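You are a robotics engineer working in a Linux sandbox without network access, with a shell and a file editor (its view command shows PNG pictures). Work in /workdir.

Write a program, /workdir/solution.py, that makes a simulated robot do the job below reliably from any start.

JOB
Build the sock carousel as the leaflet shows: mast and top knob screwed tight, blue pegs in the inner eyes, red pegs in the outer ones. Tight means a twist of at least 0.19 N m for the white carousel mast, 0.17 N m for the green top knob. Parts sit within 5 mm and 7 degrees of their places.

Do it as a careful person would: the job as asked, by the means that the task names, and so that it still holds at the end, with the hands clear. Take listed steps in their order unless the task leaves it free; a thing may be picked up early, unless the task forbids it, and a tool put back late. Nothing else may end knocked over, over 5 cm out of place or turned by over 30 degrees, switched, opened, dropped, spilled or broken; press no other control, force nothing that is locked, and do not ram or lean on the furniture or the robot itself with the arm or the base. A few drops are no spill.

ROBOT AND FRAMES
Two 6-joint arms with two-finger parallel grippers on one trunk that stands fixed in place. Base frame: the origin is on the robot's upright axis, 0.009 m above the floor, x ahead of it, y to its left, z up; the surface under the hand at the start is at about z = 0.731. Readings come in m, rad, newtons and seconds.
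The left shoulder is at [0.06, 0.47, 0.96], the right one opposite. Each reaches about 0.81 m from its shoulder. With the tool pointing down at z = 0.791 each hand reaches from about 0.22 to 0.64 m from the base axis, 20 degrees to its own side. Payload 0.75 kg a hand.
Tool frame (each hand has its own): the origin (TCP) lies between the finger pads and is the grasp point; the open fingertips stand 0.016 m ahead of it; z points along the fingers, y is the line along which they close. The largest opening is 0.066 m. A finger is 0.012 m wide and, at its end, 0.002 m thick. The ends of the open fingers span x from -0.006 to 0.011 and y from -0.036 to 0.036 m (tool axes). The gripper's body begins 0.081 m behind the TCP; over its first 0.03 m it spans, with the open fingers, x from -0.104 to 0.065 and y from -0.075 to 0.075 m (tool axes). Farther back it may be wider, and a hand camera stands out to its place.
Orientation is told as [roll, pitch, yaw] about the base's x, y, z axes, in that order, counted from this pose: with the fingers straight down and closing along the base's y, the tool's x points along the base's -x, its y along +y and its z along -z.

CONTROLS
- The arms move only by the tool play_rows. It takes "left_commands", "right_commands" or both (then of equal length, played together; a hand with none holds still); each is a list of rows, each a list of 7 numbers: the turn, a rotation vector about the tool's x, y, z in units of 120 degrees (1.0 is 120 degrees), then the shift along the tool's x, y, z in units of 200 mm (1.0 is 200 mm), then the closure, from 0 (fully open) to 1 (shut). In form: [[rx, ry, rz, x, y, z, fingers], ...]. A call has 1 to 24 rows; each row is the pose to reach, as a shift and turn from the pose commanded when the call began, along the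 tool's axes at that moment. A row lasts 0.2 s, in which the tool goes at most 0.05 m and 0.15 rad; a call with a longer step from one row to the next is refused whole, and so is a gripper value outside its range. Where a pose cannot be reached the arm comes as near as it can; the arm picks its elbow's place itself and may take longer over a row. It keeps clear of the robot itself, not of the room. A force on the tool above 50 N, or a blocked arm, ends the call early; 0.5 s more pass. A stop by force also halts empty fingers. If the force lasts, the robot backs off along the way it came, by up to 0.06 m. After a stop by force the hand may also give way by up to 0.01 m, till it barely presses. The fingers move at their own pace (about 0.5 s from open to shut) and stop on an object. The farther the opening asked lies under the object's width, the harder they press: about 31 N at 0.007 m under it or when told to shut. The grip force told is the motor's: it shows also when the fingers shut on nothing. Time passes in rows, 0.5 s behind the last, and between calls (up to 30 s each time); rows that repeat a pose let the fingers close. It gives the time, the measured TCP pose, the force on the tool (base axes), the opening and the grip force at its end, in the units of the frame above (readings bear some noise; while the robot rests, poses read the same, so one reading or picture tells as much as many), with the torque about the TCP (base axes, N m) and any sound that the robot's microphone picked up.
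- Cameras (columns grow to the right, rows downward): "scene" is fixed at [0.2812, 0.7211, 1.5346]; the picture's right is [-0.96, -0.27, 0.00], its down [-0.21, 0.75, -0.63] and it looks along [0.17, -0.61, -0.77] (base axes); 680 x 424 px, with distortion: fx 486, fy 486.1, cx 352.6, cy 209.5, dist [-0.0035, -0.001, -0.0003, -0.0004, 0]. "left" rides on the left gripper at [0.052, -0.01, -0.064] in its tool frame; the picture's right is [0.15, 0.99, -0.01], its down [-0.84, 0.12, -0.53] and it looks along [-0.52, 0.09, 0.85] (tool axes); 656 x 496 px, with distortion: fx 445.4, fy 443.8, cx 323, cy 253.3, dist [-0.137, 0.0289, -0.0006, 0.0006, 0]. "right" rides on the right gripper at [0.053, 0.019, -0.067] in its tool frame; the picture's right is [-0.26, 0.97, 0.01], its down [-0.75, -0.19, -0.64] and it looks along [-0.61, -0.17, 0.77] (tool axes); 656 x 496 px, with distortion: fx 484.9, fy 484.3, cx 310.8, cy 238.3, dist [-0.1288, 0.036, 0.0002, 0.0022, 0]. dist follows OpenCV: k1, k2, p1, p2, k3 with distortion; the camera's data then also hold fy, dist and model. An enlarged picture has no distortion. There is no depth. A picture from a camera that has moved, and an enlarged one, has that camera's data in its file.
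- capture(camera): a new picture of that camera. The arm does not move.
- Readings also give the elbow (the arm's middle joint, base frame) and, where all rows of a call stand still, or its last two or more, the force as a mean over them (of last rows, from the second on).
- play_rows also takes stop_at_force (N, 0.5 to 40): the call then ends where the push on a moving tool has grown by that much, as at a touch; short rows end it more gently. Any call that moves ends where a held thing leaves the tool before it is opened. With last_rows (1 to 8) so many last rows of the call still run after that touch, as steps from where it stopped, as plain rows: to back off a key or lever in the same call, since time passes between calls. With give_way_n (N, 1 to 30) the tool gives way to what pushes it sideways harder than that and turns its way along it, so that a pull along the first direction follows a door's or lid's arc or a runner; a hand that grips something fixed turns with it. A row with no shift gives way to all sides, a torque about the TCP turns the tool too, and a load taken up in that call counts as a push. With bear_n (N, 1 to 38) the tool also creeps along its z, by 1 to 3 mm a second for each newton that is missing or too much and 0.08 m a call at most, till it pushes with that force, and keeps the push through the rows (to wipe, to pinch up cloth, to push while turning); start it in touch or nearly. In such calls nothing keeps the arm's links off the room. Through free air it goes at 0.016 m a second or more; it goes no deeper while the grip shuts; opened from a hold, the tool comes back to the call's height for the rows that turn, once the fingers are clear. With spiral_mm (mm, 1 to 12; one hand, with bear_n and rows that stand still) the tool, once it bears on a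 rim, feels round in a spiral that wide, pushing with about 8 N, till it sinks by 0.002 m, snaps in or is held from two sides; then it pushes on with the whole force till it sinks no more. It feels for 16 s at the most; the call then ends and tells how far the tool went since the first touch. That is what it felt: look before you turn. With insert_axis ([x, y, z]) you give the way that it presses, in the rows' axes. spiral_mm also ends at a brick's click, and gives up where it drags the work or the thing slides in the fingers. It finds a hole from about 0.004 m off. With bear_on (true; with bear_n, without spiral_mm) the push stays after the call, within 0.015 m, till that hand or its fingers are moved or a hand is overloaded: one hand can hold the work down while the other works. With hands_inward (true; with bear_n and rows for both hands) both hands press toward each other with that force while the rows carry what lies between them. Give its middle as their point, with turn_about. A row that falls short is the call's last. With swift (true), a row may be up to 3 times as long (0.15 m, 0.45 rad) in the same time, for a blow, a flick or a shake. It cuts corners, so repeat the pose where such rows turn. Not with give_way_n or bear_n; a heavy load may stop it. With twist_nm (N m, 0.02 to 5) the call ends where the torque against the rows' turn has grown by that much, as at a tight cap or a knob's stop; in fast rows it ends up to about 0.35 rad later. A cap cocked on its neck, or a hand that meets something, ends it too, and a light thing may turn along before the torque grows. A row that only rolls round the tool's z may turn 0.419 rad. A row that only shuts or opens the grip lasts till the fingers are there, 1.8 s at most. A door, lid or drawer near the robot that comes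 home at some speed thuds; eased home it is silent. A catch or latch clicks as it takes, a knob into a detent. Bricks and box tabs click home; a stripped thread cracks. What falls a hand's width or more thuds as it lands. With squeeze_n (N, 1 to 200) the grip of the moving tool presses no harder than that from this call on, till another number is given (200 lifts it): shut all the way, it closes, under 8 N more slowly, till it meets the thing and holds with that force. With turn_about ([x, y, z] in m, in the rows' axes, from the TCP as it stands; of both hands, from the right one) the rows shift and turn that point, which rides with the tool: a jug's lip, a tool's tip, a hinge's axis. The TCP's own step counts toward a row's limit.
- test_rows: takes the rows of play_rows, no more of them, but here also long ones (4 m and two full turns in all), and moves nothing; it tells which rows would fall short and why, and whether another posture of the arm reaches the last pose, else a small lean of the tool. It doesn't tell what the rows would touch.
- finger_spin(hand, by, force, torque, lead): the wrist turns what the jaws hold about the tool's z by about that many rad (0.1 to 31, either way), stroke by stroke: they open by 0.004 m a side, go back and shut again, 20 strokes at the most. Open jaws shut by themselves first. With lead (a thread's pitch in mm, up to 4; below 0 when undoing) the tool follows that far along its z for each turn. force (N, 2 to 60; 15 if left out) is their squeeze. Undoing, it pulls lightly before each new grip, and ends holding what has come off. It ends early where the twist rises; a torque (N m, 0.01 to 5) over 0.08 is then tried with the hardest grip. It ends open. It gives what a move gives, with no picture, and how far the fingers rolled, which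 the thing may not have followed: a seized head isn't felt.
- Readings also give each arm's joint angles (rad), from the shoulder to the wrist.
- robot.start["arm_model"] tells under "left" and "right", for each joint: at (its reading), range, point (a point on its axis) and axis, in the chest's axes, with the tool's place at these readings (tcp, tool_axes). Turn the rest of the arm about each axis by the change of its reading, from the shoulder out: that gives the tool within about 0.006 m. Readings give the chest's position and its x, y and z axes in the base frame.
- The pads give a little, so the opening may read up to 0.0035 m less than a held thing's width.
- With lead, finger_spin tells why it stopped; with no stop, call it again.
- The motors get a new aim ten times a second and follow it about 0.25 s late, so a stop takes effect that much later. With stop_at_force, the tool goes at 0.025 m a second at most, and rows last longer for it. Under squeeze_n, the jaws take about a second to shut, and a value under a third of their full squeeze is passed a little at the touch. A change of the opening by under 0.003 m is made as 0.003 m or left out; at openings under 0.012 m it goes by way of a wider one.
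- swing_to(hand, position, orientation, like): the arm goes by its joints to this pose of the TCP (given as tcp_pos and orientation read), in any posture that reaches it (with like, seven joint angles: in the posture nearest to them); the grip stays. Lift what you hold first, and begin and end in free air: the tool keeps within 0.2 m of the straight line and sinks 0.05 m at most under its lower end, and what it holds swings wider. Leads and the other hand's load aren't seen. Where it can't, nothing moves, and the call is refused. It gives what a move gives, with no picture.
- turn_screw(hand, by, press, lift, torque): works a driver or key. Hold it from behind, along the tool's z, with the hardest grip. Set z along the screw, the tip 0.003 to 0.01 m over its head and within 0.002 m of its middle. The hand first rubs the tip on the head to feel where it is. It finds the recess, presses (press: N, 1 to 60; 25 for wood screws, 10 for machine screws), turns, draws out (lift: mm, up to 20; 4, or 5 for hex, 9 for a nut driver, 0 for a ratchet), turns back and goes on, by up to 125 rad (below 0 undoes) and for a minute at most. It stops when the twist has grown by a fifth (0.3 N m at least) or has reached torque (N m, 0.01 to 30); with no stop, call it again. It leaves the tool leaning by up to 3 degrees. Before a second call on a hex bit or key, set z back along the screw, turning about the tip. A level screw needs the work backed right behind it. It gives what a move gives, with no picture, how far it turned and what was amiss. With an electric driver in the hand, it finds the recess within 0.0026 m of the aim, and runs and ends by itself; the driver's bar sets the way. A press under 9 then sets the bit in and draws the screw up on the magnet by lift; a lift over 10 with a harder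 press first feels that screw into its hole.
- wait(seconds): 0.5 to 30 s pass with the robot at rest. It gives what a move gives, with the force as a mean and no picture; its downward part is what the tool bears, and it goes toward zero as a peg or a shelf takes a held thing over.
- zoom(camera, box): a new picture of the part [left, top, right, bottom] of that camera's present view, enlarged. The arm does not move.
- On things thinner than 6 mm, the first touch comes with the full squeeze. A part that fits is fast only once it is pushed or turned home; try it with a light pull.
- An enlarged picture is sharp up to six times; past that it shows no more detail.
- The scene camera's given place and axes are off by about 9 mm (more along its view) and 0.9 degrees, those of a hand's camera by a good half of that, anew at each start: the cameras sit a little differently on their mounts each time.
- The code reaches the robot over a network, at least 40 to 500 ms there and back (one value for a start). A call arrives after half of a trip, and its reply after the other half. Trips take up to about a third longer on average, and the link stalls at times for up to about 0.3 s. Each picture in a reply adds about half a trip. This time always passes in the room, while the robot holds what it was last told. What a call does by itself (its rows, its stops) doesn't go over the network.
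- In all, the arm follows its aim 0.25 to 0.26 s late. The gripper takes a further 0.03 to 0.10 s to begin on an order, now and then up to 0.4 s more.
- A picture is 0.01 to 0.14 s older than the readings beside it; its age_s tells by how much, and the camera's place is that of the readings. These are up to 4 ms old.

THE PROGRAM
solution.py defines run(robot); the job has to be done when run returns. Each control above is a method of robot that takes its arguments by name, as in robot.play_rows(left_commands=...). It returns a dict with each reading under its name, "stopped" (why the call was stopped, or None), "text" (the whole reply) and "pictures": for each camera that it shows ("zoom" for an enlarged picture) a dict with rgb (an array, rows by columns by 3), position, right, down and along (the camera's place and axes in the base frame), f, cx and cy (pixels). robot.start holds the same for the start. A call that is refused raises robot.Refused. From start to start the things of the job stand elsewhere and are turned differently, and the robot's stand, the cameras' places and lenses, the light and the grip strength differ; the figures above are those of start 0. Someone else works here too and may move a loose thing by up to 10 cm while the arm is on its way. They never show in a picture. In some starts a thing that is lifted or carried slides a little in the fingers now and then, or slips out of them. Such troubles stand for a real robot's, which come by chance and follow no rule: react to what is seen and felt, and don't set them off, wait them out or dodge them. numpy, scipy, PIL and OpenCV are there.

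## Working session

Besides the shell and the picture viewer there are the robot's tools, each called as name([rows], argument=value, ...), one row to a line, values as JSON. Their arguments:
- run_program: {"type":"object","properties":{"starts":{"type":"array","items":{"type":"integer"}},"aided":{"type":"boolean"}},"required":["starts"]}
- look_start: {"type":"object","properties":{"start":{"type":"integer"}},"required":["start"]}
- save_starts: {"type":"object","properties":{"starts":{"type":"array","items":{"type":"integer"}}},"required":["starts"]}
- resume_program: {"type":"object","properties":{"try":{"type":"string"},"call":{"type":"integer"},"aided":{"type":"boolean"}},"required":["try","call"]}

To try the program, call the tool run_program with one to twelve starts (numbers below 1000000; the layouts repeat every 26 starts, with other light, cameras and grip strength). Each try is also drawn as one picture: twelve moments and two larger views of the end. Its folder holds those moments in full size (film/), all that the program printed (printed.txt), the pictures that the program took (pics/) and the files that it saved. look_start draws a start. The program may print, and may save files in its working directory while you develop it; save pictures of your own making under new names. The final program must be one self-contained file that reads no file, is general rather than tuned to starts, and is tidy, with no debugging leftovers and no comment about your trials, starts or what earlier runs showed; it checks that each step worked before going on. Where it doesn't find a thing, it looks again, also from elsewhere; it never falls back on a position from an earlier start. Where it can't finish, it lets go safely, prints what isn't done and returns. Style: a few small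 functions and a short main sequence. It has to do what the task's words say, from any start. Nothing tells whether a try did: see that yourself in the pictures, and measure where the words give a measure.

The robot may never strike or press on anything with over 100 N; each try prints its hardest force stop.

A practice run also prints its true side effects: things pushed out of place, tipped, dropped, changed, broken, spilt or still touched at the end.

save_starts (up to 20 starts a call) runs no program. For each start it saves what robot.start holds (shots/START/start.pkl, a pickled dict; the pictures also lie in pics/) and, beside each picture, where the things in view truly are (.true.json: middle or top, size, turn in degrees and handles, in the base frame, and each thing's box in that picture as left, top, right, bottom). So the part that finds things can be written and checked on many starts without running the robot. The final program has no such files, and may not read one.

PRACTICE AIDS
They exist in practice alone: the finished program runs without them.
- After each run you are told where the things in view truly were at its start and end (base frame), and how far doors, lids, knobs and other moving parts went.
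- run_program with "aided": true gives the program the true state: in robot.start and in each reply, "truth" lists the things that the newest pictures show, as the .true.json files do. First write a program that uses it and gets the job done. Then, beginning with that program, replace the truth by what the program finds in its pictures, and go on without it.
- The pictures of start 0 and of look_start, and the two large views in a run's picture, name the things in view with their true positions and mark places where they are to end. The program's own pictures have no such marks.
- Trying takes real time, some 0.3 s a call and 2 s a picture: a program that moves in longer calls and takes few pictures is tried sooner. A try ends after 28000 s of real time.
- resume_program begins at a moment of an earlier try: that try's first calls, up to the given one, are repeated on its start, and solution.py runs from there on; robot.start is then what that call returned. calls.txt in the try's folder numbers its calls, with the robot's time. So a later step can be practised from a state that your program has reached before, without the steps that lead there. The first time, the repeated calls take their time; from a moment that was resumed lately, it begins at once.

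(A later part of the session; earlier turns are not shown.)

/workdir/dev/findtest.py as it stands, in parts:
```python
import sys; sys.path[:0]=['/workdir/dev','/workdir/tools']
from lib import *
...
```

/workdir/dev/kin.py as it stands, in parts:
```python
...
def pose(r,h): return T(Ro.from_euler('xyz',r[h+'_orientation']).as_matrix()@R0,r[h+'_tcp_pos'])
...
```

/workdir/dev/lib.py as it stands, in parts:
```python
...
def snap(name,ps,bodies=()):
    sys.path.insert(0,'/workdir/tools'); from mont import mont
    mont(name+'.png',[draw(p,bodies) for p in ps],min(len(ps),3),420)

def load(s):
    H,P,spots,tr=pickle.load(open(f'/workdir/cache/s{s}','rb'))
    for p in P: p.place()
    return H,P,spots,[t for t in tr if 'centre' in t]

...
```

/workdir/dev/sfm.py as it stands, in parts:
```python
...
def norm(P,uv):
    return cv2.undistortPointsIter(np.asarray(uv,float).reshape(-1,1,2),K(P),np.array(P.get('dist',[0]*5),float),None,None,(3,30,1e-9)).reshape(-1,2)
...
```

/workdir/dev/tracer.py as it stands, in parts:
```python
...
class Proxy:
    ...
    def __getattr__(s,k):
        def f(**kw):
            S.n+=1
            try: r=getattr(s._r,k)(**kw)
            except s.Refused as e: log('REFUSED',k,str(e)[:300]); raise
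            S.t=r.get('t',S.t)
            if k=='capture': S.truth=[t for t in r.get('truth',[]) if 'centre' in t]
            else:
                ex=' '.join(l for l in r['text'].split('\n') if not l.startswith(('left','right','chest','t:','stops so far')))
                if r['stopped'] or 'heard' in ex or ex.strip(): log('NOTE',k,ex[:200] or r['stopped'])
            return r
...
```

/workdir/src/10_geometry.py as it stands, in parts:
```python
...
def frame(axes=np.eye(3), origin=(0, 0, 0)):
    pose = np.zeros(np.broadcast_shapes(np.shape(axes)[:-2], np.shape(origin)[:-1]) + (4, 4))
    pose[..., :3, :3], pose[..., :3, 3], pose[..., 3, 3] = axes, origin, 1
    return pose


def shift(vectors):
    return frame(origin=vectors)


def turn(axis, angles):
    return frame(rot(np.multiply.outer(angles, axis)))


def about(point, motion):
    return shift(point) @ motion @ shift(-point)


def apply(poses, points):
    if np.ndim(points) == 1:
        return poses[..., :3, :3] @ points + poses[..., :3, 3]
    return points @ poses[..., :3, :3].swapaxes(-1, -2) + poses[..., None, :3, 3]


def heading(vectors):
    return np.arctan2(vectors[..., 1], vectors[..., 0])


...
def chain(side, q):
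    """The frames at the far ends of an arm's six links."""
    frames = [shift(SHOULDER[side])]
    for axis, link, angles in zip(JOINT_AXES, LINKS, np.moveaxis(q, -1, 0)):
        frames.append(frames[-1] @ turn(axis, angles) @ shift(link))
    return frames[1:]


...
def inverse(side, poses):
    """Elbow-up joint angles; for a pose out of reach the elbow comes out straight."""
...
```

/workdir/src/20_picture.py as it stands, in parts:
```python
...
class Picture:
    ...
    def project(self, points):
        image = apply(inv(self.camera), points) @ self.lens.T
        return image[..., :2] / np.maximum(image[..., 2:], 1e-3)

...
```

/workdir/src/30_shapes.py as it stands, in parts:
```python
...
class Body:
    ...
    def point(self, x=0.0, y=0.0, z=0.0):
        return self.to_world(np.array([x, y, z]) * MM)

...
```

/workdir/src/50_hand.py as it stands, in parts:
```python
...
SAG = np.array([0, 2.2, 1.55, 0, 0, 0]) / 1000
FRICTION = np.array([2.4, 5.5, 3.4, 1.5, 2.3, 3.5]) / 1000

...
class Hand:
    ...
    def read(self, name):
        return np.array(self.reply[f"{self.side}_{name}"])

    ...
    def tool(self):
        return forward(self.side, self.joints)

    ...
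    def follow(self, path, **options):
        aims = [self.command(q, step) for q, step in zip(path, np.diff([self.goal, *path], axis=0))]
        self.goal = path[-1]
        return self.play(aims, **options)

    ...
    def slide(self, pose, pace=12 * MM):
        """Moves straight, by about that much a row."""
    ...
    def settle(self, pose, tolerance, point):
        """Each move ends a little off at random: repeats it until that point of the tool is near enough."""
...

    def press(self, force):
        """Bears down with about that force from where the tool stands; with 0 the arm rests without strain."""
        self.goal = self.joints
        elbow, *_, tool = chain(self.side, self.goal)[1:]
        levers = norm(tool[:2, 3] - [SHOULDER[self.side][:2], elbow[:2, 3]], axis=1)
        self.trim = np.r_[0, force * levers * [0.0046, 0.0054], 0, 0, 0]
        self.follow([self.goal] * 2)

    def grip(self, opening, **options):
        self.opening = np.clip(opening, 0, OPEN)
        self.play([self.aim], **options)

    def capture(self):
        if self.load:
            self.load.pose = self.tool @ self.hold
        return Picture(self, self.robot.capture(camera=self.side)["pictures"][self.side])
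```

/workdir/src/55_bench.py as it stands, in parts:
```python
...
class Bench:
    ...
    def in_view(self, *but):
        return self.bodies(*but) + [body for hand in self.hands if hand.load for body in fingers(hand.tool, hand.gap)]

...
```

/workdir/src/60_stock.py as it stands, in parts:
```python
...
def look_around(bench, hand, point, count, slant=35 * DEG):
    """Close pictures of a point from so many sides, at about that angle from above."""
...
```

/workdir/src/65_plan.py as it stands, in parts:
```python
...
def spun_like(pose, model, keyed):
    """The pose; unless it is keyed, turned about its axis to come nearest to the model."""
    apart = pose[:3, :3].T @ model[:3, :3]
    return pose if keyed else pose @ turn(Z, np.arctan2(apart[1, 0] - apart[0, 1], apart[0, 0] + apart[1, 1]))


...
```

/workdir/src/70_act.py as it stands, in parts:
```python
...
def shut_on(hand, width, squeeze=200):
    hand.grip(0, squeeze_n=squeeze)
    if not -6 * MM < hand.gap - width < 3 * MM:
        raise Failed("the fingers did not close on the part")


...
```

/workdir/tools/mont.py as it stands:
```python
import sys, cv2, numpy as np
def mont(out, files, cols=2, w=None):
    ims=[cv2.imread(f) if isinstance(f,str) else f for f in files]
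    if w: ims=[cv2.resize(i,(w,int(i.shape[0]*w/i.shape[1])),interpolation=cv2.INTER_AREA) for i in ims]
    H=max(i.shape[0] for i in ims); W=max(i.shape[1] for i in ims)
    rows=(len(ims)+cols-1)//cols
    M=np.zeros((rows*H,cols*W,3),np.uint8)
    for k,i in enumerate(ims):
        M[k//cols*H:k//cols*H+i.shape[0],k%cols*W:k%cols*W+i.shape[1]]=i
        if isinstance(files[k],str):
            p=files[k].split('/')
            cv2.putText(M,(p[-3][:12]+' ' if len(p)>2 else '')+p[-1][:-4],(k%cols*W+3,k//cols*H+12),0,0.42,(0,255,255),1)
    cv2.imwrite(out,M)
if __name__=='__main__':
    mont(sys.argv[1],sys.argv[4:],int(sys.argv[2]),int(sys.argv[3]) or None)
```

View /workdir/view/a.png

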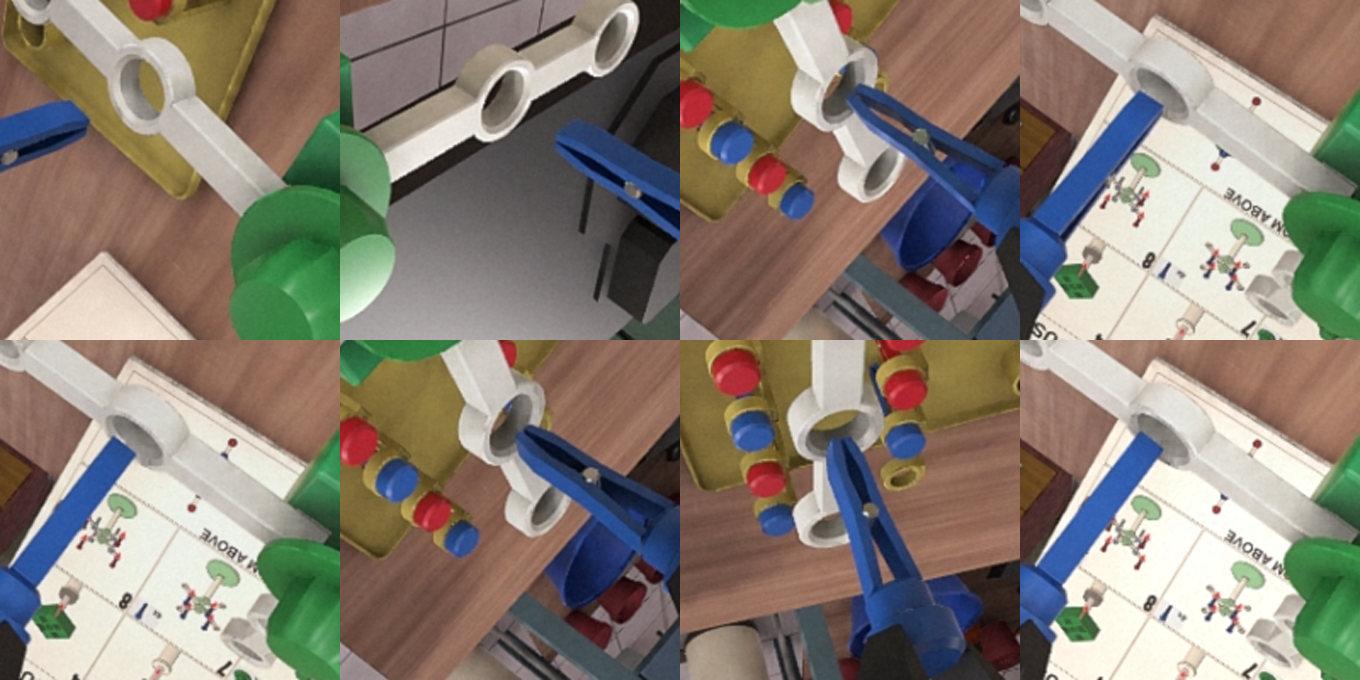

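```bash
cd /workdir && tail -1 runs/030_start12/calls.txt && cat > solution.py <<'EOF'
import sys; sys.path[:0]=['/workdir/dev','/workdir/tools']
from lib import *
def run(robot):
    _,(b,peg,P),poses,_=pickle.load(open('/workdir/runs/030_start12/fail0045.pkl','rb'))
    for x,p in poses: x.pose=p
    for h in b.hands: h.robot=robot
    h=b.hands[1]; seat=peg.pose.copy(); peg.pose=shift(13*MM*Z)@seat
    print(fit([peg],P,b.in_view()),(peg.point(z=55)-peg.at(seat).point(z=55))*1000,peg.axis,seat[:3,2])
    def st(tag):
        tr=[t for c in ('right','left') for t in robot.capture(camera=c)['truth'] if 'centre' in t and norm(np.subtract(t['centre'],[.346,-.13,.945]))<.03]
        ex=' '.join(l for l in h.reply['text'].split('\n') if not l.startswith(('left','right','chest','t:','stops so')))
        print(tag,'%.1f'%(h.tool[2,3]*1000),h.read('force'),{t['name'][-3:]:(t['centre'],t['tilt']) for t in tr},ex)
    ps=look_around(b,b.hands[0],peg.point(z=50),1,80*DEG)
    def zoom():
        u=ps[0].project(peg.at(seat).point(z=60)); robot.zoom(camera='left',box=[int(v) for v in (u[0]-80,u[1]-60,u[0]+80,u[1]+60)])
    zoom()
    top=peg.point(z=71); T=shift(top+16*MM*Z)@turn(Z,heading(top-SHOULDER['right']))@frame(DOWN)@shift(-3.5*MM*X)
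    h.opening=.004; go(b,h,inverse('right',shift(.03*Z)@T)); h.slide(shift(.004*Z)@T); h.settle(shift(.004*Z)@T,.7*MM,PAD); st('above %.1f'%(T[2,3]*1000))
    for k in range(1,11):
        h.follow([inverse('right',shift(-.003*k*Z)@T)]*2); st(3*k)
        if k%3==0: zoom()
    h.slide(shift(.02*Z)@T); st('up'); zoom()
EOF
```

```text
751 1284.7 s capture
```

resume_program(try="030_start12", call=751, aided=true)

```text
start 12: the program ran to its end; ended at 1316 s after 50 calls; force stops 0; side effects: none; picture: runs/031_start12/film.png
truly, at the start (base frame, m): weighted carousel foot middle [0.531, -0.085, 0.77], turned -93.0 degrees; black thrust collar middle [0.586, 0.129, 0.755], turned -1.0 degrees; green square hub middle [0.507, -0.264, 0.765], turned -59.0 degrees; white carousel arm middle [0.355, 0.231, 0.768], turned -95.0 degrees; blue swivel peg middle [0.424, -0.382, 0.79], turned 135.0 degrees; red swivel peg middle [0.417, -0.238, 0.79], turned -87.0 degrees; white carousel arm middle [0.405, 0.226, 0.768], turned -95.0 degrees; blue swivel peg middle [0.33, -0.29, 0.79], turned -87.0 degrees; red swivel peg middle [0.42, -0.286, 0.79], turned -87.0 degrees; white carousel arm middle [0.458, 0.236, 0.764], turned 85.0 degrees; blue swivel peg middle [0.422, -0.334, 0.79], turned -148.0 degrees; red swivel peg middle [0.332, -0.338, 0.79], turned 113.0 degrees; white carousel arm middle [0.506, 0.202, 0.768], turned -119.0 degrees; blue swivel peg middle [0.334, -0.386, 0.79], turned -102.0 degrees; red swivel peg middle [0.328, -0.242, 0.79], turned 5.0 degrees; white carousel mast middle [0.487, -0.451, 0.763], turned -109.0 degrees
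truly, at the end (base frame, m): weighted carousel foot middle [0.35, -0.053, 0.77], turned -97.0 degrees; green square hub middle [0.35, -0.052, 0.939], turned 88.0 degrees; white carousel arm middle [0.348, -0.13, 0.944], turned -92.0 degrees; blue swivel peg middle [0.348, -0.129, 0.947], turned -180.0 degrees; red swivel peg middle [0.418, -0.238, 0.79], turned -87.0 degrees; white carousel arm middle [0.352, 0.025, 0.944], turned 88.0 degrees; blue swivel peg middle [0.33, -0.29, 0.79], turned -87.0 degrees; red swivel peg middle [0.42, -0.286, 0.79], turned -87.0 degrees; white carousel arm middle [0.273, -0.05, 0.944], turned 178.0 degrees; blue swivel peg middle [0.422, -0.334, 0.79], turned -148.0 degrees; red swivel peg middle [0.332, -0.338, 0.79], turned 113.0 degrees; white carousel arm middle [0.428, -0.054, 0.944], turned -2.0 degrees; blue swivel peg middle [0.334, -0.386, 0.79], turned -102.0 degrees; red swivel peg middle [0.328, -0.242, 0.79], turned 5.0 degrees; white carousel mast middle [0.35, -0.053, 0.877], turned -80.0 degrees; green top knob middle [0.35, -0.053, 0.976], turned 9.0 degrees
Match(share=np.float64(0.8518518518518519), count=np.float64(86.95000000000002)) [ 0.83  0.69 12.61] [0.03 0.   1.  ] [-0.   -0.03  1.  ]
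above 1000.2 1004.7 [ 4.3  4.7 -3.5] {'arm': ([0.345, -0.13, 0.944], 2), 'peg': ([0.346, -0.129, 0.95], 1)} 
3 999.1 [5.9 8.  5.9] {'arm': ([0.346, -0.13, 0.943], 3), 'peg': ([0.346, -0.13, 0.949], 1)} 
6 996.7 [-2.9 -5.4 -0.8] {'arm': ([0.346, -0.13, 0.941], 5), 'peg': ([0.346, -0.13, 0.947], 1)} 
9 996.0 [2.3 2.7 4.4] {'arm': ([0.346, -0.13, 0.94], 5), 'peg': ([0.346, -0.13, 0.946], 1)} 
12 993.7 [4.  4.7 7.5] {'arm': ([0.346, -0.131, 0.938], 7), 'peg': ([0.347, -0.131, 0.944], 1)} 
15 993.1 [1.1 0.6 8.7] {'arm': ([0.347, -0.131, 0.938], 8), 'peg': ([0.347, -0.131, 0.943], 1)} 
18 993.0 [ 2.1  1.8 11.4] {'arm': ([0.348, -0.131, 0.938], 8), 'peg': ([0.348, -0.131, 0.943], 1)} 
21 992.1 [-1.5 -3.6 11.6] {'arm': ([0.348, -0.131, 0.937], 8), 'peg': ([0.349, -0.131, 0.942], 1)} 
24 991.7 [ 4.4  3.1 16.9] {'arm': ([0.349, -0.131, 0.937], 8), 'peg': ([0.35, -0.13, 0.942], 1)} 
27 990.6 [ 0.7  1.6 17.5] {'arm': ([0.35, -0.131, 0.937], 8), 'peg': ([0.35, -0.13, 0.941], 2)} 
30 989.7 [-3.5 -6.6 15.1] {'arm': ([0.35, -0.131, 0.937], 9), 'peg': ([0.351, -0.13, 0.94], 2)} 
up 1024.7 [-5.8 -6.3 -6.6] {'arm': ([0.348, -0.13, 0.944], 2), 'peg': ([0.348, -0.129, 0.947], 4)}
```

```bash
cd /workdir/runs/031_start12/pics && ls *zoom*.png && python /workdir/tools/mont.py /workdir/view/a.png 3 450 $(ls *zoom*.png)
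```

```text
816_zoom.png
833_zoom.png
843_zoom.png
853_zoom.png
860_zoom.png
```

View /workdir/view/a.png

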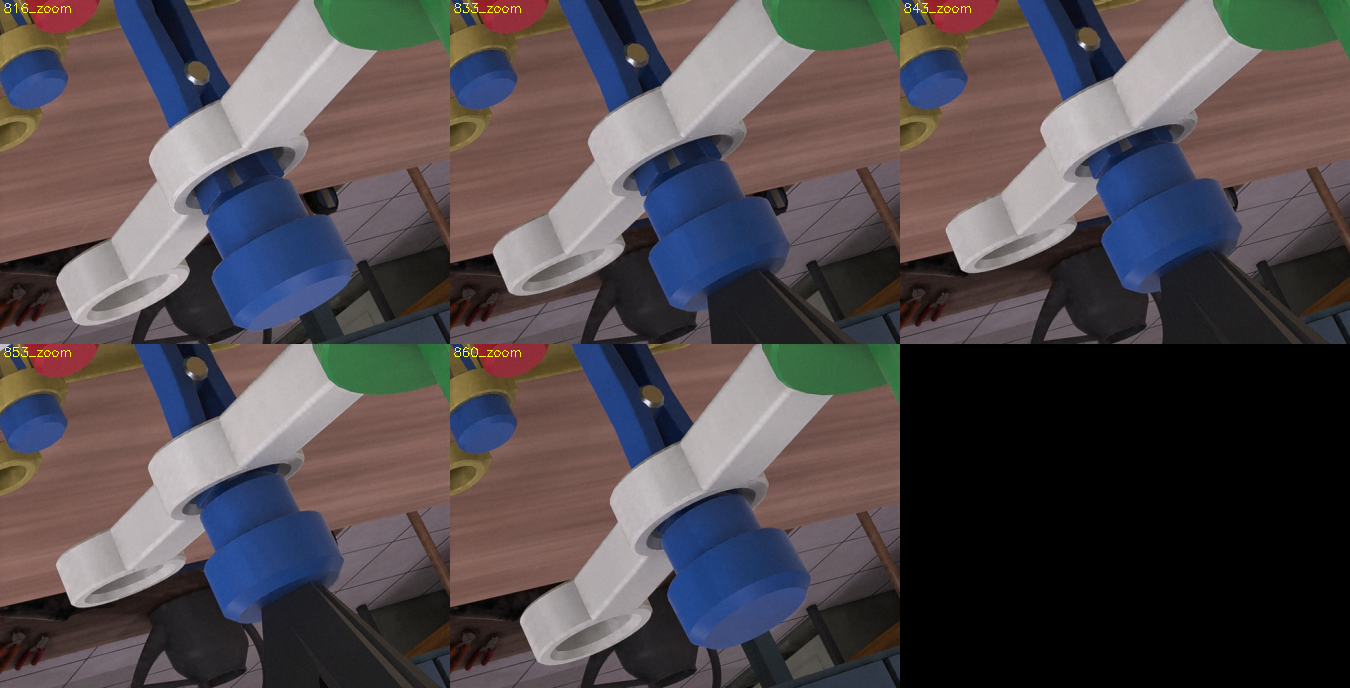

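```bash
cd /workdir && cat > dev/pegx.py <<'EOF'
import sys; sys.path[:0]=['/workdir/dev','/workdir/tools']
from lib import *
def setup(robot):
    _,(b,peg,P),poses,_=pickle.load(open('/workdir/runs/030_start12/fail0045.pkl','rb'))
    for x,p in poses: x.pose=p
    for h in b.hands: h.robot=robot
    h=b.hands[1]; seat=peg.pose.copy(); peg.pose=shift(13*MM*Z)@seat; fit([peg],P,b.in_view())
    def st(tag):
        tr=[t for c in ('left',) for t in robot.capture(camera=c)['truth'] if 'centre' in t and norm(np.subtract(t['centre'],[.346,-.13,.945]))<.04]
        ex=' '.join(l for l in h.reply['text'].split('\n') if not l.startswith(('left','right','chest','t:','stops so')))
        print(tag,'%.1f'%(h.tool[2,3]*1000),h.read('force')[2],*[t['name'][-3:]+str([round(1000*v) for v in t['centre']]+[t['tilt'],t['yaw']]) for t in tr],ex)
    keep=h.tool; op=h.opening
    ps=look_around(b,b.hands[0],peg.point(z=50),1,80*DEG)
    def zoom():
        u=ps[0].project(peg.at(seat).point(z=60)); robot.zoom(camera='left',box=[int(v) for v in (u[0]-80,u[1]-60,u[0]+80,u[1]+60)])
    return b,h,peg,seat,st,zoom
EOF
cat > solution.py <<'EOF'
import sys; sys.path[:0]=['/workdir/dev','/workdir/tools']
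from pegx import *
def run(robot):
    b,h,peg,seat,st,zoom=setup(robot)
    c=peg.point(z=66.5); T=shift(c)@turn(Z,heading(c-SHOULDER['right']))@frame(DOWN)@shift(-PAD)
    h.opening=.036; go(b,h,inverse('right',shift(.04*Z)@T)); h.slide(T); h.settle(T,.7*MM,PAD); st('round')
    shut_on(h,.0236); st('shut')
    h.slide(shift(.008*Z)@T); st('lifted'); zoom()
    C=shift((peg.at(seat).point(z=66.5)-c)*[1,1,0])@T
    for a,dx,dy in ((0,0,0),(0,-1,0),(0,0,-1),(.4,0,0),(.8,0,0)):
        G=shift(np.array([dx,dy,3])*MM)@about(apply(C,PAD),turn(Z,a))@C; h.slide(G); h.settle(G,.5*MM,PAD); st('held %s'%((a,dx,dy),))
        h.grip(.030); st('  free'); zoom()
        h.slide(shift(-.003*Z)@G); h.grip(0); h.slide(shift(.005*Z)@G)
        if h.gap<.015: break
EOF
```

```text
(no output)
```

resume_program(try="030_start12", call=751, aided=true)

```text
start 12: the program ran to its end; ended at 1338 s after 62 calls; force stops 0; side effects: sc peg blue1 is still touched; picture: runs/032_start12/film.png
truly, at the start (base frame, m): weighted carousel foot middle [0.531, -0.085, 0.77], turned -93.0 degrees; black thrust collar middle [0.586, 0.129, 0.755], turned -1.0 degrees; green square hub middle [0.507, -0.264, 0.765], turned -59.0 degrees; white carousel arm middle [0.355, 0.231, 0.768], turned -95.0 degrees; blue swivel peg middle [0.424, -0.382, 0.79], turned 135.0 degrees; red swivel peg middle [0.417, -0.238, 0.79], turned -87.0 degrees; white carousel arm middle [0.405, 0.226, 0.768], turned -95.0 degrees; blue swivel peg middle [0.33, -0.29, 0.79], turned -87.0 degrees; red swivel peg middle [0.42, -0.286, 0.79], turned -87.0 degrees; white carousel arm middle [0.458, 0.236, 0.764], turned 85.0 degrees; blue swivel peg middle [0.422, -0.334, 0.79],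 turned -148.0 degrees; red swivel peg middle [0.332, -0.338, 0.79], turned 113.0 degrees; white carousel arm middle [0.506, 0.202, 0.768], turned -119.0 degrees; blue swivel peg middle [0.334, -0.386, 0.79], turned -102.0 degrees; red swivel peg middle [0.328, -0.242, 0.79], turned 5.0 degrees; white carousel mast middle [0.487, -0.451, 0.763], turned -109.0 degrees
truly, at the end (base frame, m): weighted carousel foot middle [0.35, -0.053, 0.77], turned -97.0 degrees; green square hub middle [0.349, -0.053, 0.939], turned 84.0 degrees; white carousel arm middle [0.342, -0.13, 0.95], turned -96.0 degrees; blue swivel peg middle [0.341, -0.127, 0.96], turned -133.0 degrees; red swivel peg middle [0.418, -0.238, 0.79], turned -87.0 degrees; white carousel arm middle [0.357, 0.024, 0.944], turned 84.0 degrees; blue swivel peg middle [0.33, -0.29, 0.79], turned -87.0 degrees; red swivel peg middle [0.42, -0.286, 0.79], turned -87.0 degrees; white carousel arm middle [0.272, -0.046, 0.944], turned 174.0 degrees; blue swivel peg middle [0.422, -0.334, 0.79], turned -148.0 degrees; red swivel peg middle [0.332, -0.338, 0.79], turned 113.0 degrees; white carousel arm middle [0.426, -0.061, 0.944], turned -6.0 degrees; blue swivel peg middle [0.334, -0.386, 0.79], turned -102.0 degrees; red swivel peg middle [0.328, -0.242, 0.79], turned 5.0 degrees; white carousel mast middle [0.35, -0.053, 0.877], turned -81.0 degrees; green top knob middle [0.35, -0.053, 0.976], turned 9.0 degrees
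round 991.6 4.5 arm[345, -130, 944, 2, -93.0] peg[346, -129, 950, 1, -179.0] 
shut 991.4 3.3 arm[346, -130, 944, 2, -93.0] peg[346, -129, 950, 1, -179.0] 
lifted 997.8 -9.9 arm[346, -131, 950, 3, -93.0] peg[346, -128, 957, 1, -179.0] 
held (0, 0, 0) 994.5 -1.8 arm[344, -131, 947, 1, -94.0] peg[344, -129, 953, 1, -179.0] 
  free 994.1 -5.3 arm[344, -131, 944, 2, -93.0] peg[344, -129, 951, 4, -179.0] 
held (0, -1, 0) 993.8 2.3 arm[343, -131, 946, 0, -94.0] peg[343, -129, 953, 6, -179.0] 
  free 994.0 3.5 arm[343, -131, 944, 2, -94.0] peg[343, -128, 952, 8, -179.0] 
held (0, 0, -1) 994.8 -4.9 arm[343, -131, 947, 1, -94.0] peg[343, -128, 955, 7, -179.0] 
  free 994.8 -2.2 arm[343, -131, 944, 2, -94.0] peg[343, -128, 952, 11, -179.0] 
held (0.4, 0, 0) 995.3 -7.2 arm[342, -130, 947, 2, -95.0] peg[342, -127, 955, 11, -156.0] 
  free 995.7 -1.5 arm[342, -131, 944, 2, -95.0] peg[342, -127, 953, 11, -156.0] 
held (0.8, 0, 0) 995.1 -1.8 arm[342, -131, 948, 1, -95.0] peg[341, -128, 957, 12, -133.0] 
  free 996.0 -1.2 arm[342, -131, 944, 2, -95.0] peg[341, -128, 954, 13, -133.0]
```

```bash
cd /workdir
cat > solution.py <<'EOF'
import sys; sys.path[:0]=['/workdir/dev','/workdir/tools']
from pegx import *
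def run(robot):
    b,h,peg,seat,st,zoom=setup(robot)
    c=peg.point(z=66.5); T=shift(c)@turn(Z,heading(c-SHOULDER['right']))@frame(DOWN)@shift(-PAD)
    h.opening=.036; go(b,h,inverse('right',shift(.04*Z)@T)); h.slide(T); h.settle(T,.7*MM,PAD); st('round')
    shut_on(h,.0236); st('shut')
    for f in (3,3,3,6,6,9,9,12,12,15,15,18,18,22,22,26,26,30,30):
        h.press(f); st(f)
        if f in(12,22,30): zoom()
        if h.tool[2,3]<.969: break
    h.press(0); st(0); h.grip(.034); st('free'); zoom()
EOF
```

```text
(no output)
```

resume_program(try="030_start12", call=751, aided=true)

```text
start 12: the program ran to its end; ended at 1326 s after 61 calls; force stops 0; side effects: the hand isn't clear of sc arm1; picture: runs/033_start12/film.png
truly, at the start (base frame, m): weighted carousel foot middle [0.531, -0.085, 0.77], turned -93.0 degrees; black thrust collar middle [0.586, 0.129, 0.755], turned -1.0 degrees; green square hub middle [0.507, -0.264, 0.765], turned -59.0 degrees; white carousel arm middle [0.355, 0.231, 0.768], turned -95.0 degrees; blue swivel peg middle [0.424, -0.382, 0.79], turned 135.0 degrees; red swivel peg middle [0.417, -0.238, 0.79], turned -87.0 degrees; white carousel arm middle [0.405, 0.226, 0.768], turned -95.0 degrees; blue swivel peg middle [0.33, -0.29, 0.79], turned -87.0 degrees; red swivel peg middle [0.42, -0.286, 0.79], turned -87.0 degrees; white carousel arm middle [0.458, 0.236, 0.764], turned 85.0 degrees; blue swivel peg middle [0.422, -0.334, 0.79], turned -148.0 degrees; red swivel peg middle [0.332, -0.338, 0.79], turned 113.0 degrees; white carousel arm middle [0.506, 0.202, 0.768], turned -119.0 degrees; blue swivel peg middle [0.334, -0.386, 0.79], turned -102.0 degrees; red swivel peg middle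 [0.328, -0.242, 0.79], turned 5.0 degrees; white carousel mast middle [0.487, -0.451, 0.763], turned -109.0 degrees
truly, at the end (base frame, m): weighted carousel foot middle [0.35, -0.053, 0.77], turned -97.0 degrees; green square hub middle [0.35, -0.053, 0.939], turned 84.0 degrees; white carousel arm middle [0.341, -0.13, 0.944], turned -96.0 degrees; blue swivel peg middle [0.341, -0.126, 0.937], turned -179.0 degrees; red swivel peg middle [0.418, -0.238, 0.79], turned -87.0 degrees; white carousel arm middle [0.358, 0.025, 0.944], turned 84.0 degrees; blue swivel peg middle [0.33, -0.29, 0.79], turned -87.0 degrees; red swivel peg middle [0.42, -0.286, 0.79], turned -87.0 degrees; white carousel arm middle [0.272, -0.044, 0.944], turned 174.0 degrees; blue swivel peg middle [0.422, -0.334, 0.79], turned -148.0 degrees; red swivel peg middle [0.332, -0.338, 0.79], turned 113.0 degrees; white carousel arm middle [0.427, -0.061, 0.944], turned -6.0 degrees; blue swivel peg middle [0.334, -0.386, 0.79], turned -102.0 degrees; red swivel peg middle [0.328, -0.242, 0.79], turned 5.0 degrees; white carousel mast middle [0.35, -0.053, 0.877], turned -81.0 degrees; green top knob middle [0.35, -0.053, 0.976], turned 9.0 degrees
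round 992.6 -6.1 arm[345, -130, 944, 2, -93.0] peg[346, -129, 950, 1, -179.0] 
shut 992.7 0.1 arm[346, -130, 944, 2, -92.0] peg[346, -129, 950, 2, -179.0] 
3 992.5 4.9 arm[346, -130, 944, 2, -92.0] peg[346, -129, 950, 2, -179.0] 
3 992.4 4.9 arm[346, -130, 944, 2, -92.0] peg[346, -129, 950, 2, -179.0] 
3 992.4 3.7 arm[346, -130, 944, 2, -92.0] peg[346, -129, 950, 2, -179.0] 
6 990.3 3.5 arm[345, -131, 941, 4, -93.0] peg[345, -130, 948, 2, -179.0] 
6 988.7 8.1 arm[345, -131, 940, 6, -93.0] peg[345, -130, 946, 2, -179.0] 
9 988.4 8.2 arm[345, -131, 940, 6, -93.0] peg[345, -130, 946, 2, -179.0] 
9 987.7 8.8 arm[345, -131, 939, 6, -93.0] peg[345, -130, 945, 2, -179.0] 
12 986.2 13.3 arm[344, -131, 938, 8, -93.0] peg[344, -131, 944, 2, -179.0] 
12 985.2 16.0 arm[344, -130, 937, 8, -94.0] peg[344, -131, 943, 2, -179.0] 
15 984.6 19.4 arm[344, -130, 937, 9, -94.0] peg[344, -131, 942, 2, -179.0] 
15 984.1 21.8 arm[344, -130, 936, 9, -94.0] peg[344, -131, 942, 2, -179.0] 
18 983.4 19.7 arm[344, -130, 936, 9, -94.0] peg[344, -131, 941, 2, -179.0] 
18 983.3 20.3 arm[344, -130, 936, 9, -94.0] peg[344, -131, 941, 2, -179.0] 
22 982.5 26.8 arm[343, -130, 936, 10, -94.0] peg[343, -131, 940, 2, -179.0] 
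22 977.7 23.3 arm[342, -130, 936, 9, -95.0] peg[342, -130, 935, 3, -179.0] 
26 976.4 29.9 arm[341, -131, 935, 10, -95.0] peg[342, -131, 935, 3, -179.0] 
26 974.2 29.9 arm[340, -133, 939, 7, -96.0] peg[340, -131, 932, 3, -179.0] 
30 969.7 36.8 arm[340, -131, 935, 11, -96.0] peg[341, -129, 929, 9, -179.0] 
30 968.3 41.3 arm[340, -130, 935, 11, -97.0] peg[341, -127, 928, 10, -180.0] 
0 972.7 6.3 arm[340, -130, 938, 8, -97.0] peg[341, -126, 932, 10, 180.0] 
free 972.7 4.9 arm[341, -130, 944, 2, -96.0] peg[341, -126, 937, 5, -179.0]
```

```bash
cd /workdir && python - <<'EOF'
import sys; sys.path.insert(0,'/workdir/tools'); from ed import *
sub('50_','''    def press(self, force):
        """Bears down with about that force from where the tool stands; with 0 the arm rests without strain."""
        self.goal = self.joints
        elbow, *_, tool = chain(self.side, self.goal)[1:]
        levers = norm(tool[:2, 3] - [SHOULDER[self.side][:2], elbow[:2, 3]], axis=1)
        self.trim = np.r_[0, force * levers * [0.0046, 0.0054], 0, 0, 0]
        self.follow([self.goal] * 2)
''','''    def press(self, force, way=-Z, pose=None):
        """Pushes with about that force from where the tool stands, or should; with 0 the arm rests without strain."""
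        goal = self.goal = self.joints if pose is None else inverse(self.side, pose)
        frames = np.array([shift(SHOULDER[self.side]), *chain(self.side, goal)])
        torques = np.cross(apply(frames[6], PAD * Z) - frames[:6, :3, 3], force * way)
        self.trim = COMPLIANCE * np.einsum("ni,nij,nj->n", torques, frames[:6, :3, :3], JOINT_AXES)
        return self.follow([goal] * 2)
''')
sub('50_','''FRICTION = ''','''COMPLIANCE = np.array([28, 4.6, 5.4, 15.6, 33, 120]) / 1000
FRICTION = ''')
EOF
cat > solution.py <<'EOF'
import sys; sys.path[:0]=['/workdir/dev','/workdir/tools']
from pegx import *
def run(robot):
    b,h,peg,seat,st,zoom=setup(robot)
    arm=min((x for x in b.built if x.shape is ARM),key=lambda x:norm(x.core-peg.core))
    c=peg.point(z=67.5); T=shift(c)@turn(Z,heading(c-SHOULDER['right']))@frame(DOWN)@shift(-PAD)
    h.opening=.036; go(b,h,inverse('right',shift(.04*Z)@T)); h.slide(T); h.settle(T,.7*MM,PAD); st('round')
    hold=inv(h.tool)@peg.pose; shut_on(h,.0236); st('shut')
    home=about(arm.point(z=8),turn(arm.pose[:3,1],7*DEG))@spun_like(seat,peg.pose,False)
    h.slide(home@shift(.013*Z)@inv(hold),.003); st('drooped')
    for f in (3,6,6,9,9,12,12,15,15,18,18,22,22,26,26,30,30):
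        left=(inv(home)@h.tool@hold)[2,3]
        if left<-.001: break
        h.press(f,-home[:3,2],home@shift(left*Z)@inv(hold)); st('%d %s'%(f,apply(inv(home)@h.tool@hold,.055*Z)*1000-[0,0,55]))
    h.press(0); st(0); h.grip(.034); st('free'); zoom()
EOF
```

```text
(no output)
```

resume_program(try="030_start12", call=751, aided=true)

```text
start 12: the program ran to its end; ended at 1327 s after 54 calls; force stops 0; side effects: the hand isn't clear of sc arm1; picture: runs/034_start12/film.png
truly, at the start (base frame, m): weighted carousel foot middle [0.531, -0.085, 0.77], turned -93.0 degrees; black thrust collar middle [0.586, 0.129, 0.755], turned -1.0 degrees; green square hub middle [0.507, -0.264, 0.765], turned -59.0 degrees; white carousel arm middle [0.355, 0.231, 0.768], turned -95.0 degrees; blue swivel peg middle [0.424, -0.382, 0.79], turned 135.0 degrees; red swivel peg middle [0.417, -0.238, 0.79], turned -87.0 degrees; white carousel arm middle [0.405, 0.226, 0.768], turned -95.0 degrees; blue swivel peg middle [0.33, -0.29, 0.79], turned -87.0 degrees; red swivel peg middle [0.42, -0.286, 0.79], turned -87.0 degrees; white carousel arm middle [0.458, 0.236, 0.764], turned 85.0 degrees; blue swivel peg middle [0.422, -0.334, 0.79], turned -148.0 degrees; red swivel peg middle [0.332, -0.338, 0.79], turned 113.0 degrees; white carousel arm middle [0.506, 0.202, 0.768], turned -119.0 degrees; blue swivel peg middle [0.334, -0.386, 0.79], turned -102.0 degrees; red swivel peg middle [0.328, -0.242, 0.79], turned 5.0 degrees; white carousel mast middle [0.487, -0.451, 0.763], turned -109.0 degrees
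truly, at the end (base frame, m): weighted carousel foot middle [0.35, -0.053, 0.77], turned -97.0 degrees; green square hub middle [0.349, -0.052, 0.939], turned 82.0 degrees; white carousel arm middle [0.339, -0.129, 0.944], turned -98.0 degrees; blue swivel peg middle [0.339, -0.126, 0.938], turned -178.0 degrees; white carousel arm middle [0.359, 0.024, 0.944], turned 82.0 degrees; blue swivel peg middle [0.33, -0.29, 0.79], turned -87.0 degrees; red swivel peg middle [0.42, -0.286, 0.79], turned -87.0 degrees; white carousel arm middle [0.272, -0.042, 0.944], turned 172.0 degrees; blue swivel peg middle [0.422, -0.334, 0.79], turned -148.0 degrees; red swivel peg middle [0.332, -0.338, 0.79], turned 113.0 degrees; white carousel arm middle [0.426, -0.063, 0.944], turned -8.0 degrees; blue swivel peg middle [0.334, -0.386, 0.79], turned -102.0 degrees; red swivel peg middle [0.328, -0.242, 0.79], turned 5.0 degrees; white carousel mast middle [0.35, -0.053, 0.877], turned -81.0 degrees; green top knob middle [0.35, -0.053, 0.976], turned 9.0 degrees; swivel peg tray middle [0.431, -0.309, 0.781], turned -87.0 degrees
round 992.6 -4.8 arm[345, -130, 944, 2, -93.0] peg[346, -129, 950, 1, -179.0] 
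shut 993.1 0.7 arm[346, -130, 944, 2, -93.0] peg[346, -129, 951, 2, -179.0] 
drooped 988.9 4.3 arm[345, -131, 940, 6, -93.0] peg[345, -129, 946, 10, -179.0] 
3 [-1.29  1.78 15.91] 989.0 1.5 arm[345, -131, 940, 6, -93.0] peg[345, -129, 946, 10, -179.0] 
6 [-1.38  1.86 15.8 ] 988.9 5.7 arm[344, -131, 940, 6, -93.0] peg[344, -129, 946, 10, -179.0] 
6 [-1.38  1.86 15.8 ] 988.9 6.4 arm[344, -131, 940, 6, -93.0] peg[344, -129, 946, 10, -179.0] 
9 [-1.81  1.47 14.89] 987.9 6.9 arm[344, -131, 939, 7, -94.0] peg[344, -129, 945, 10, -179.0] 
9 [-1.81  1.54 14.67] 987.7 8.1 arm[344, -130, 939, 7, -94.0] peg[344, -129, 945, 10, -179.0] 
12 [-2.36  1.06 13.04] 986.0 14.9 arm[343, -130, 937, 8, -94.0] peg[343, -130, 944, 10, -179.0] 
12 [-2.42  1.02 12.53] 985.5 17.5 arm[343, -130, 937, 8, -94.0] peg[343, -130, 943, 10, -179.0] 
15 [-2.23  0.88 11.94] 984.9 15.4 arm[343, -130, 937, 9, -94.0] peg[343, -130, 942, 10, -179.0] 
15 [-2.33  0.95 11.73] 984.7 16.2 arm[343, -130, 937, 9, -94.0] peg[343, -130, 942, 10, -179.0] 
18 [-2.55  0.99 11.31] 984.3 20.6 arm[343, -130, 936, 9, -94.0] peg[343, -130, 942, 10, -179.0] 
18 [-2.62  0.9  11.  ] 984.0 20.8 arm[343, -130, 936, 9, -95.0] peg[343, -130, 942, 10, -179.0] 
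22 [-3.81  0.89  9.65] 982.6 27.7 arm[342, -130, 936, 10, -95.0] peg[342, -129, 940, 10, -179.0] 
22 [-4.14  1.09  9.34] 982.3 27.7 arm[342, -130, 936, 9, -95.0] peg[341, -129, 940, 10, -179.0] 
26 [-5.56  1.64  5.52] 978.6 25.1 arm[340, -130, 936, 9, -96.0] peg[340, -128, 936, 10, -179.0] 
26 [-6.21  2.83  3.42] 976.7 29.2 arm[339, -130, 939, 6, -97.0] peg[339, -126, 934, 10, -178.0] 
30 [-7.3   3.45  0.83] 974.2 34.7 arm[339, -130, 939, 6, -98.0] peg[339, -126, 932, 9, -179.0] 
30 [-7.21  3.59  0.31] 973.7 39.3 arm[339, -130, 939, 6, -98.0] peg[339, -127, 932, 9, -179.0] 
0 975.8 0.3 arm[339, -130, 940, 5, -98.0] peg[339, -126, 934, 8, -179.0] 
free 975.8 0.4 arm[339, -129, 944, 2, -98.0] peg[339, -126, 938, 5, -178.0]
```

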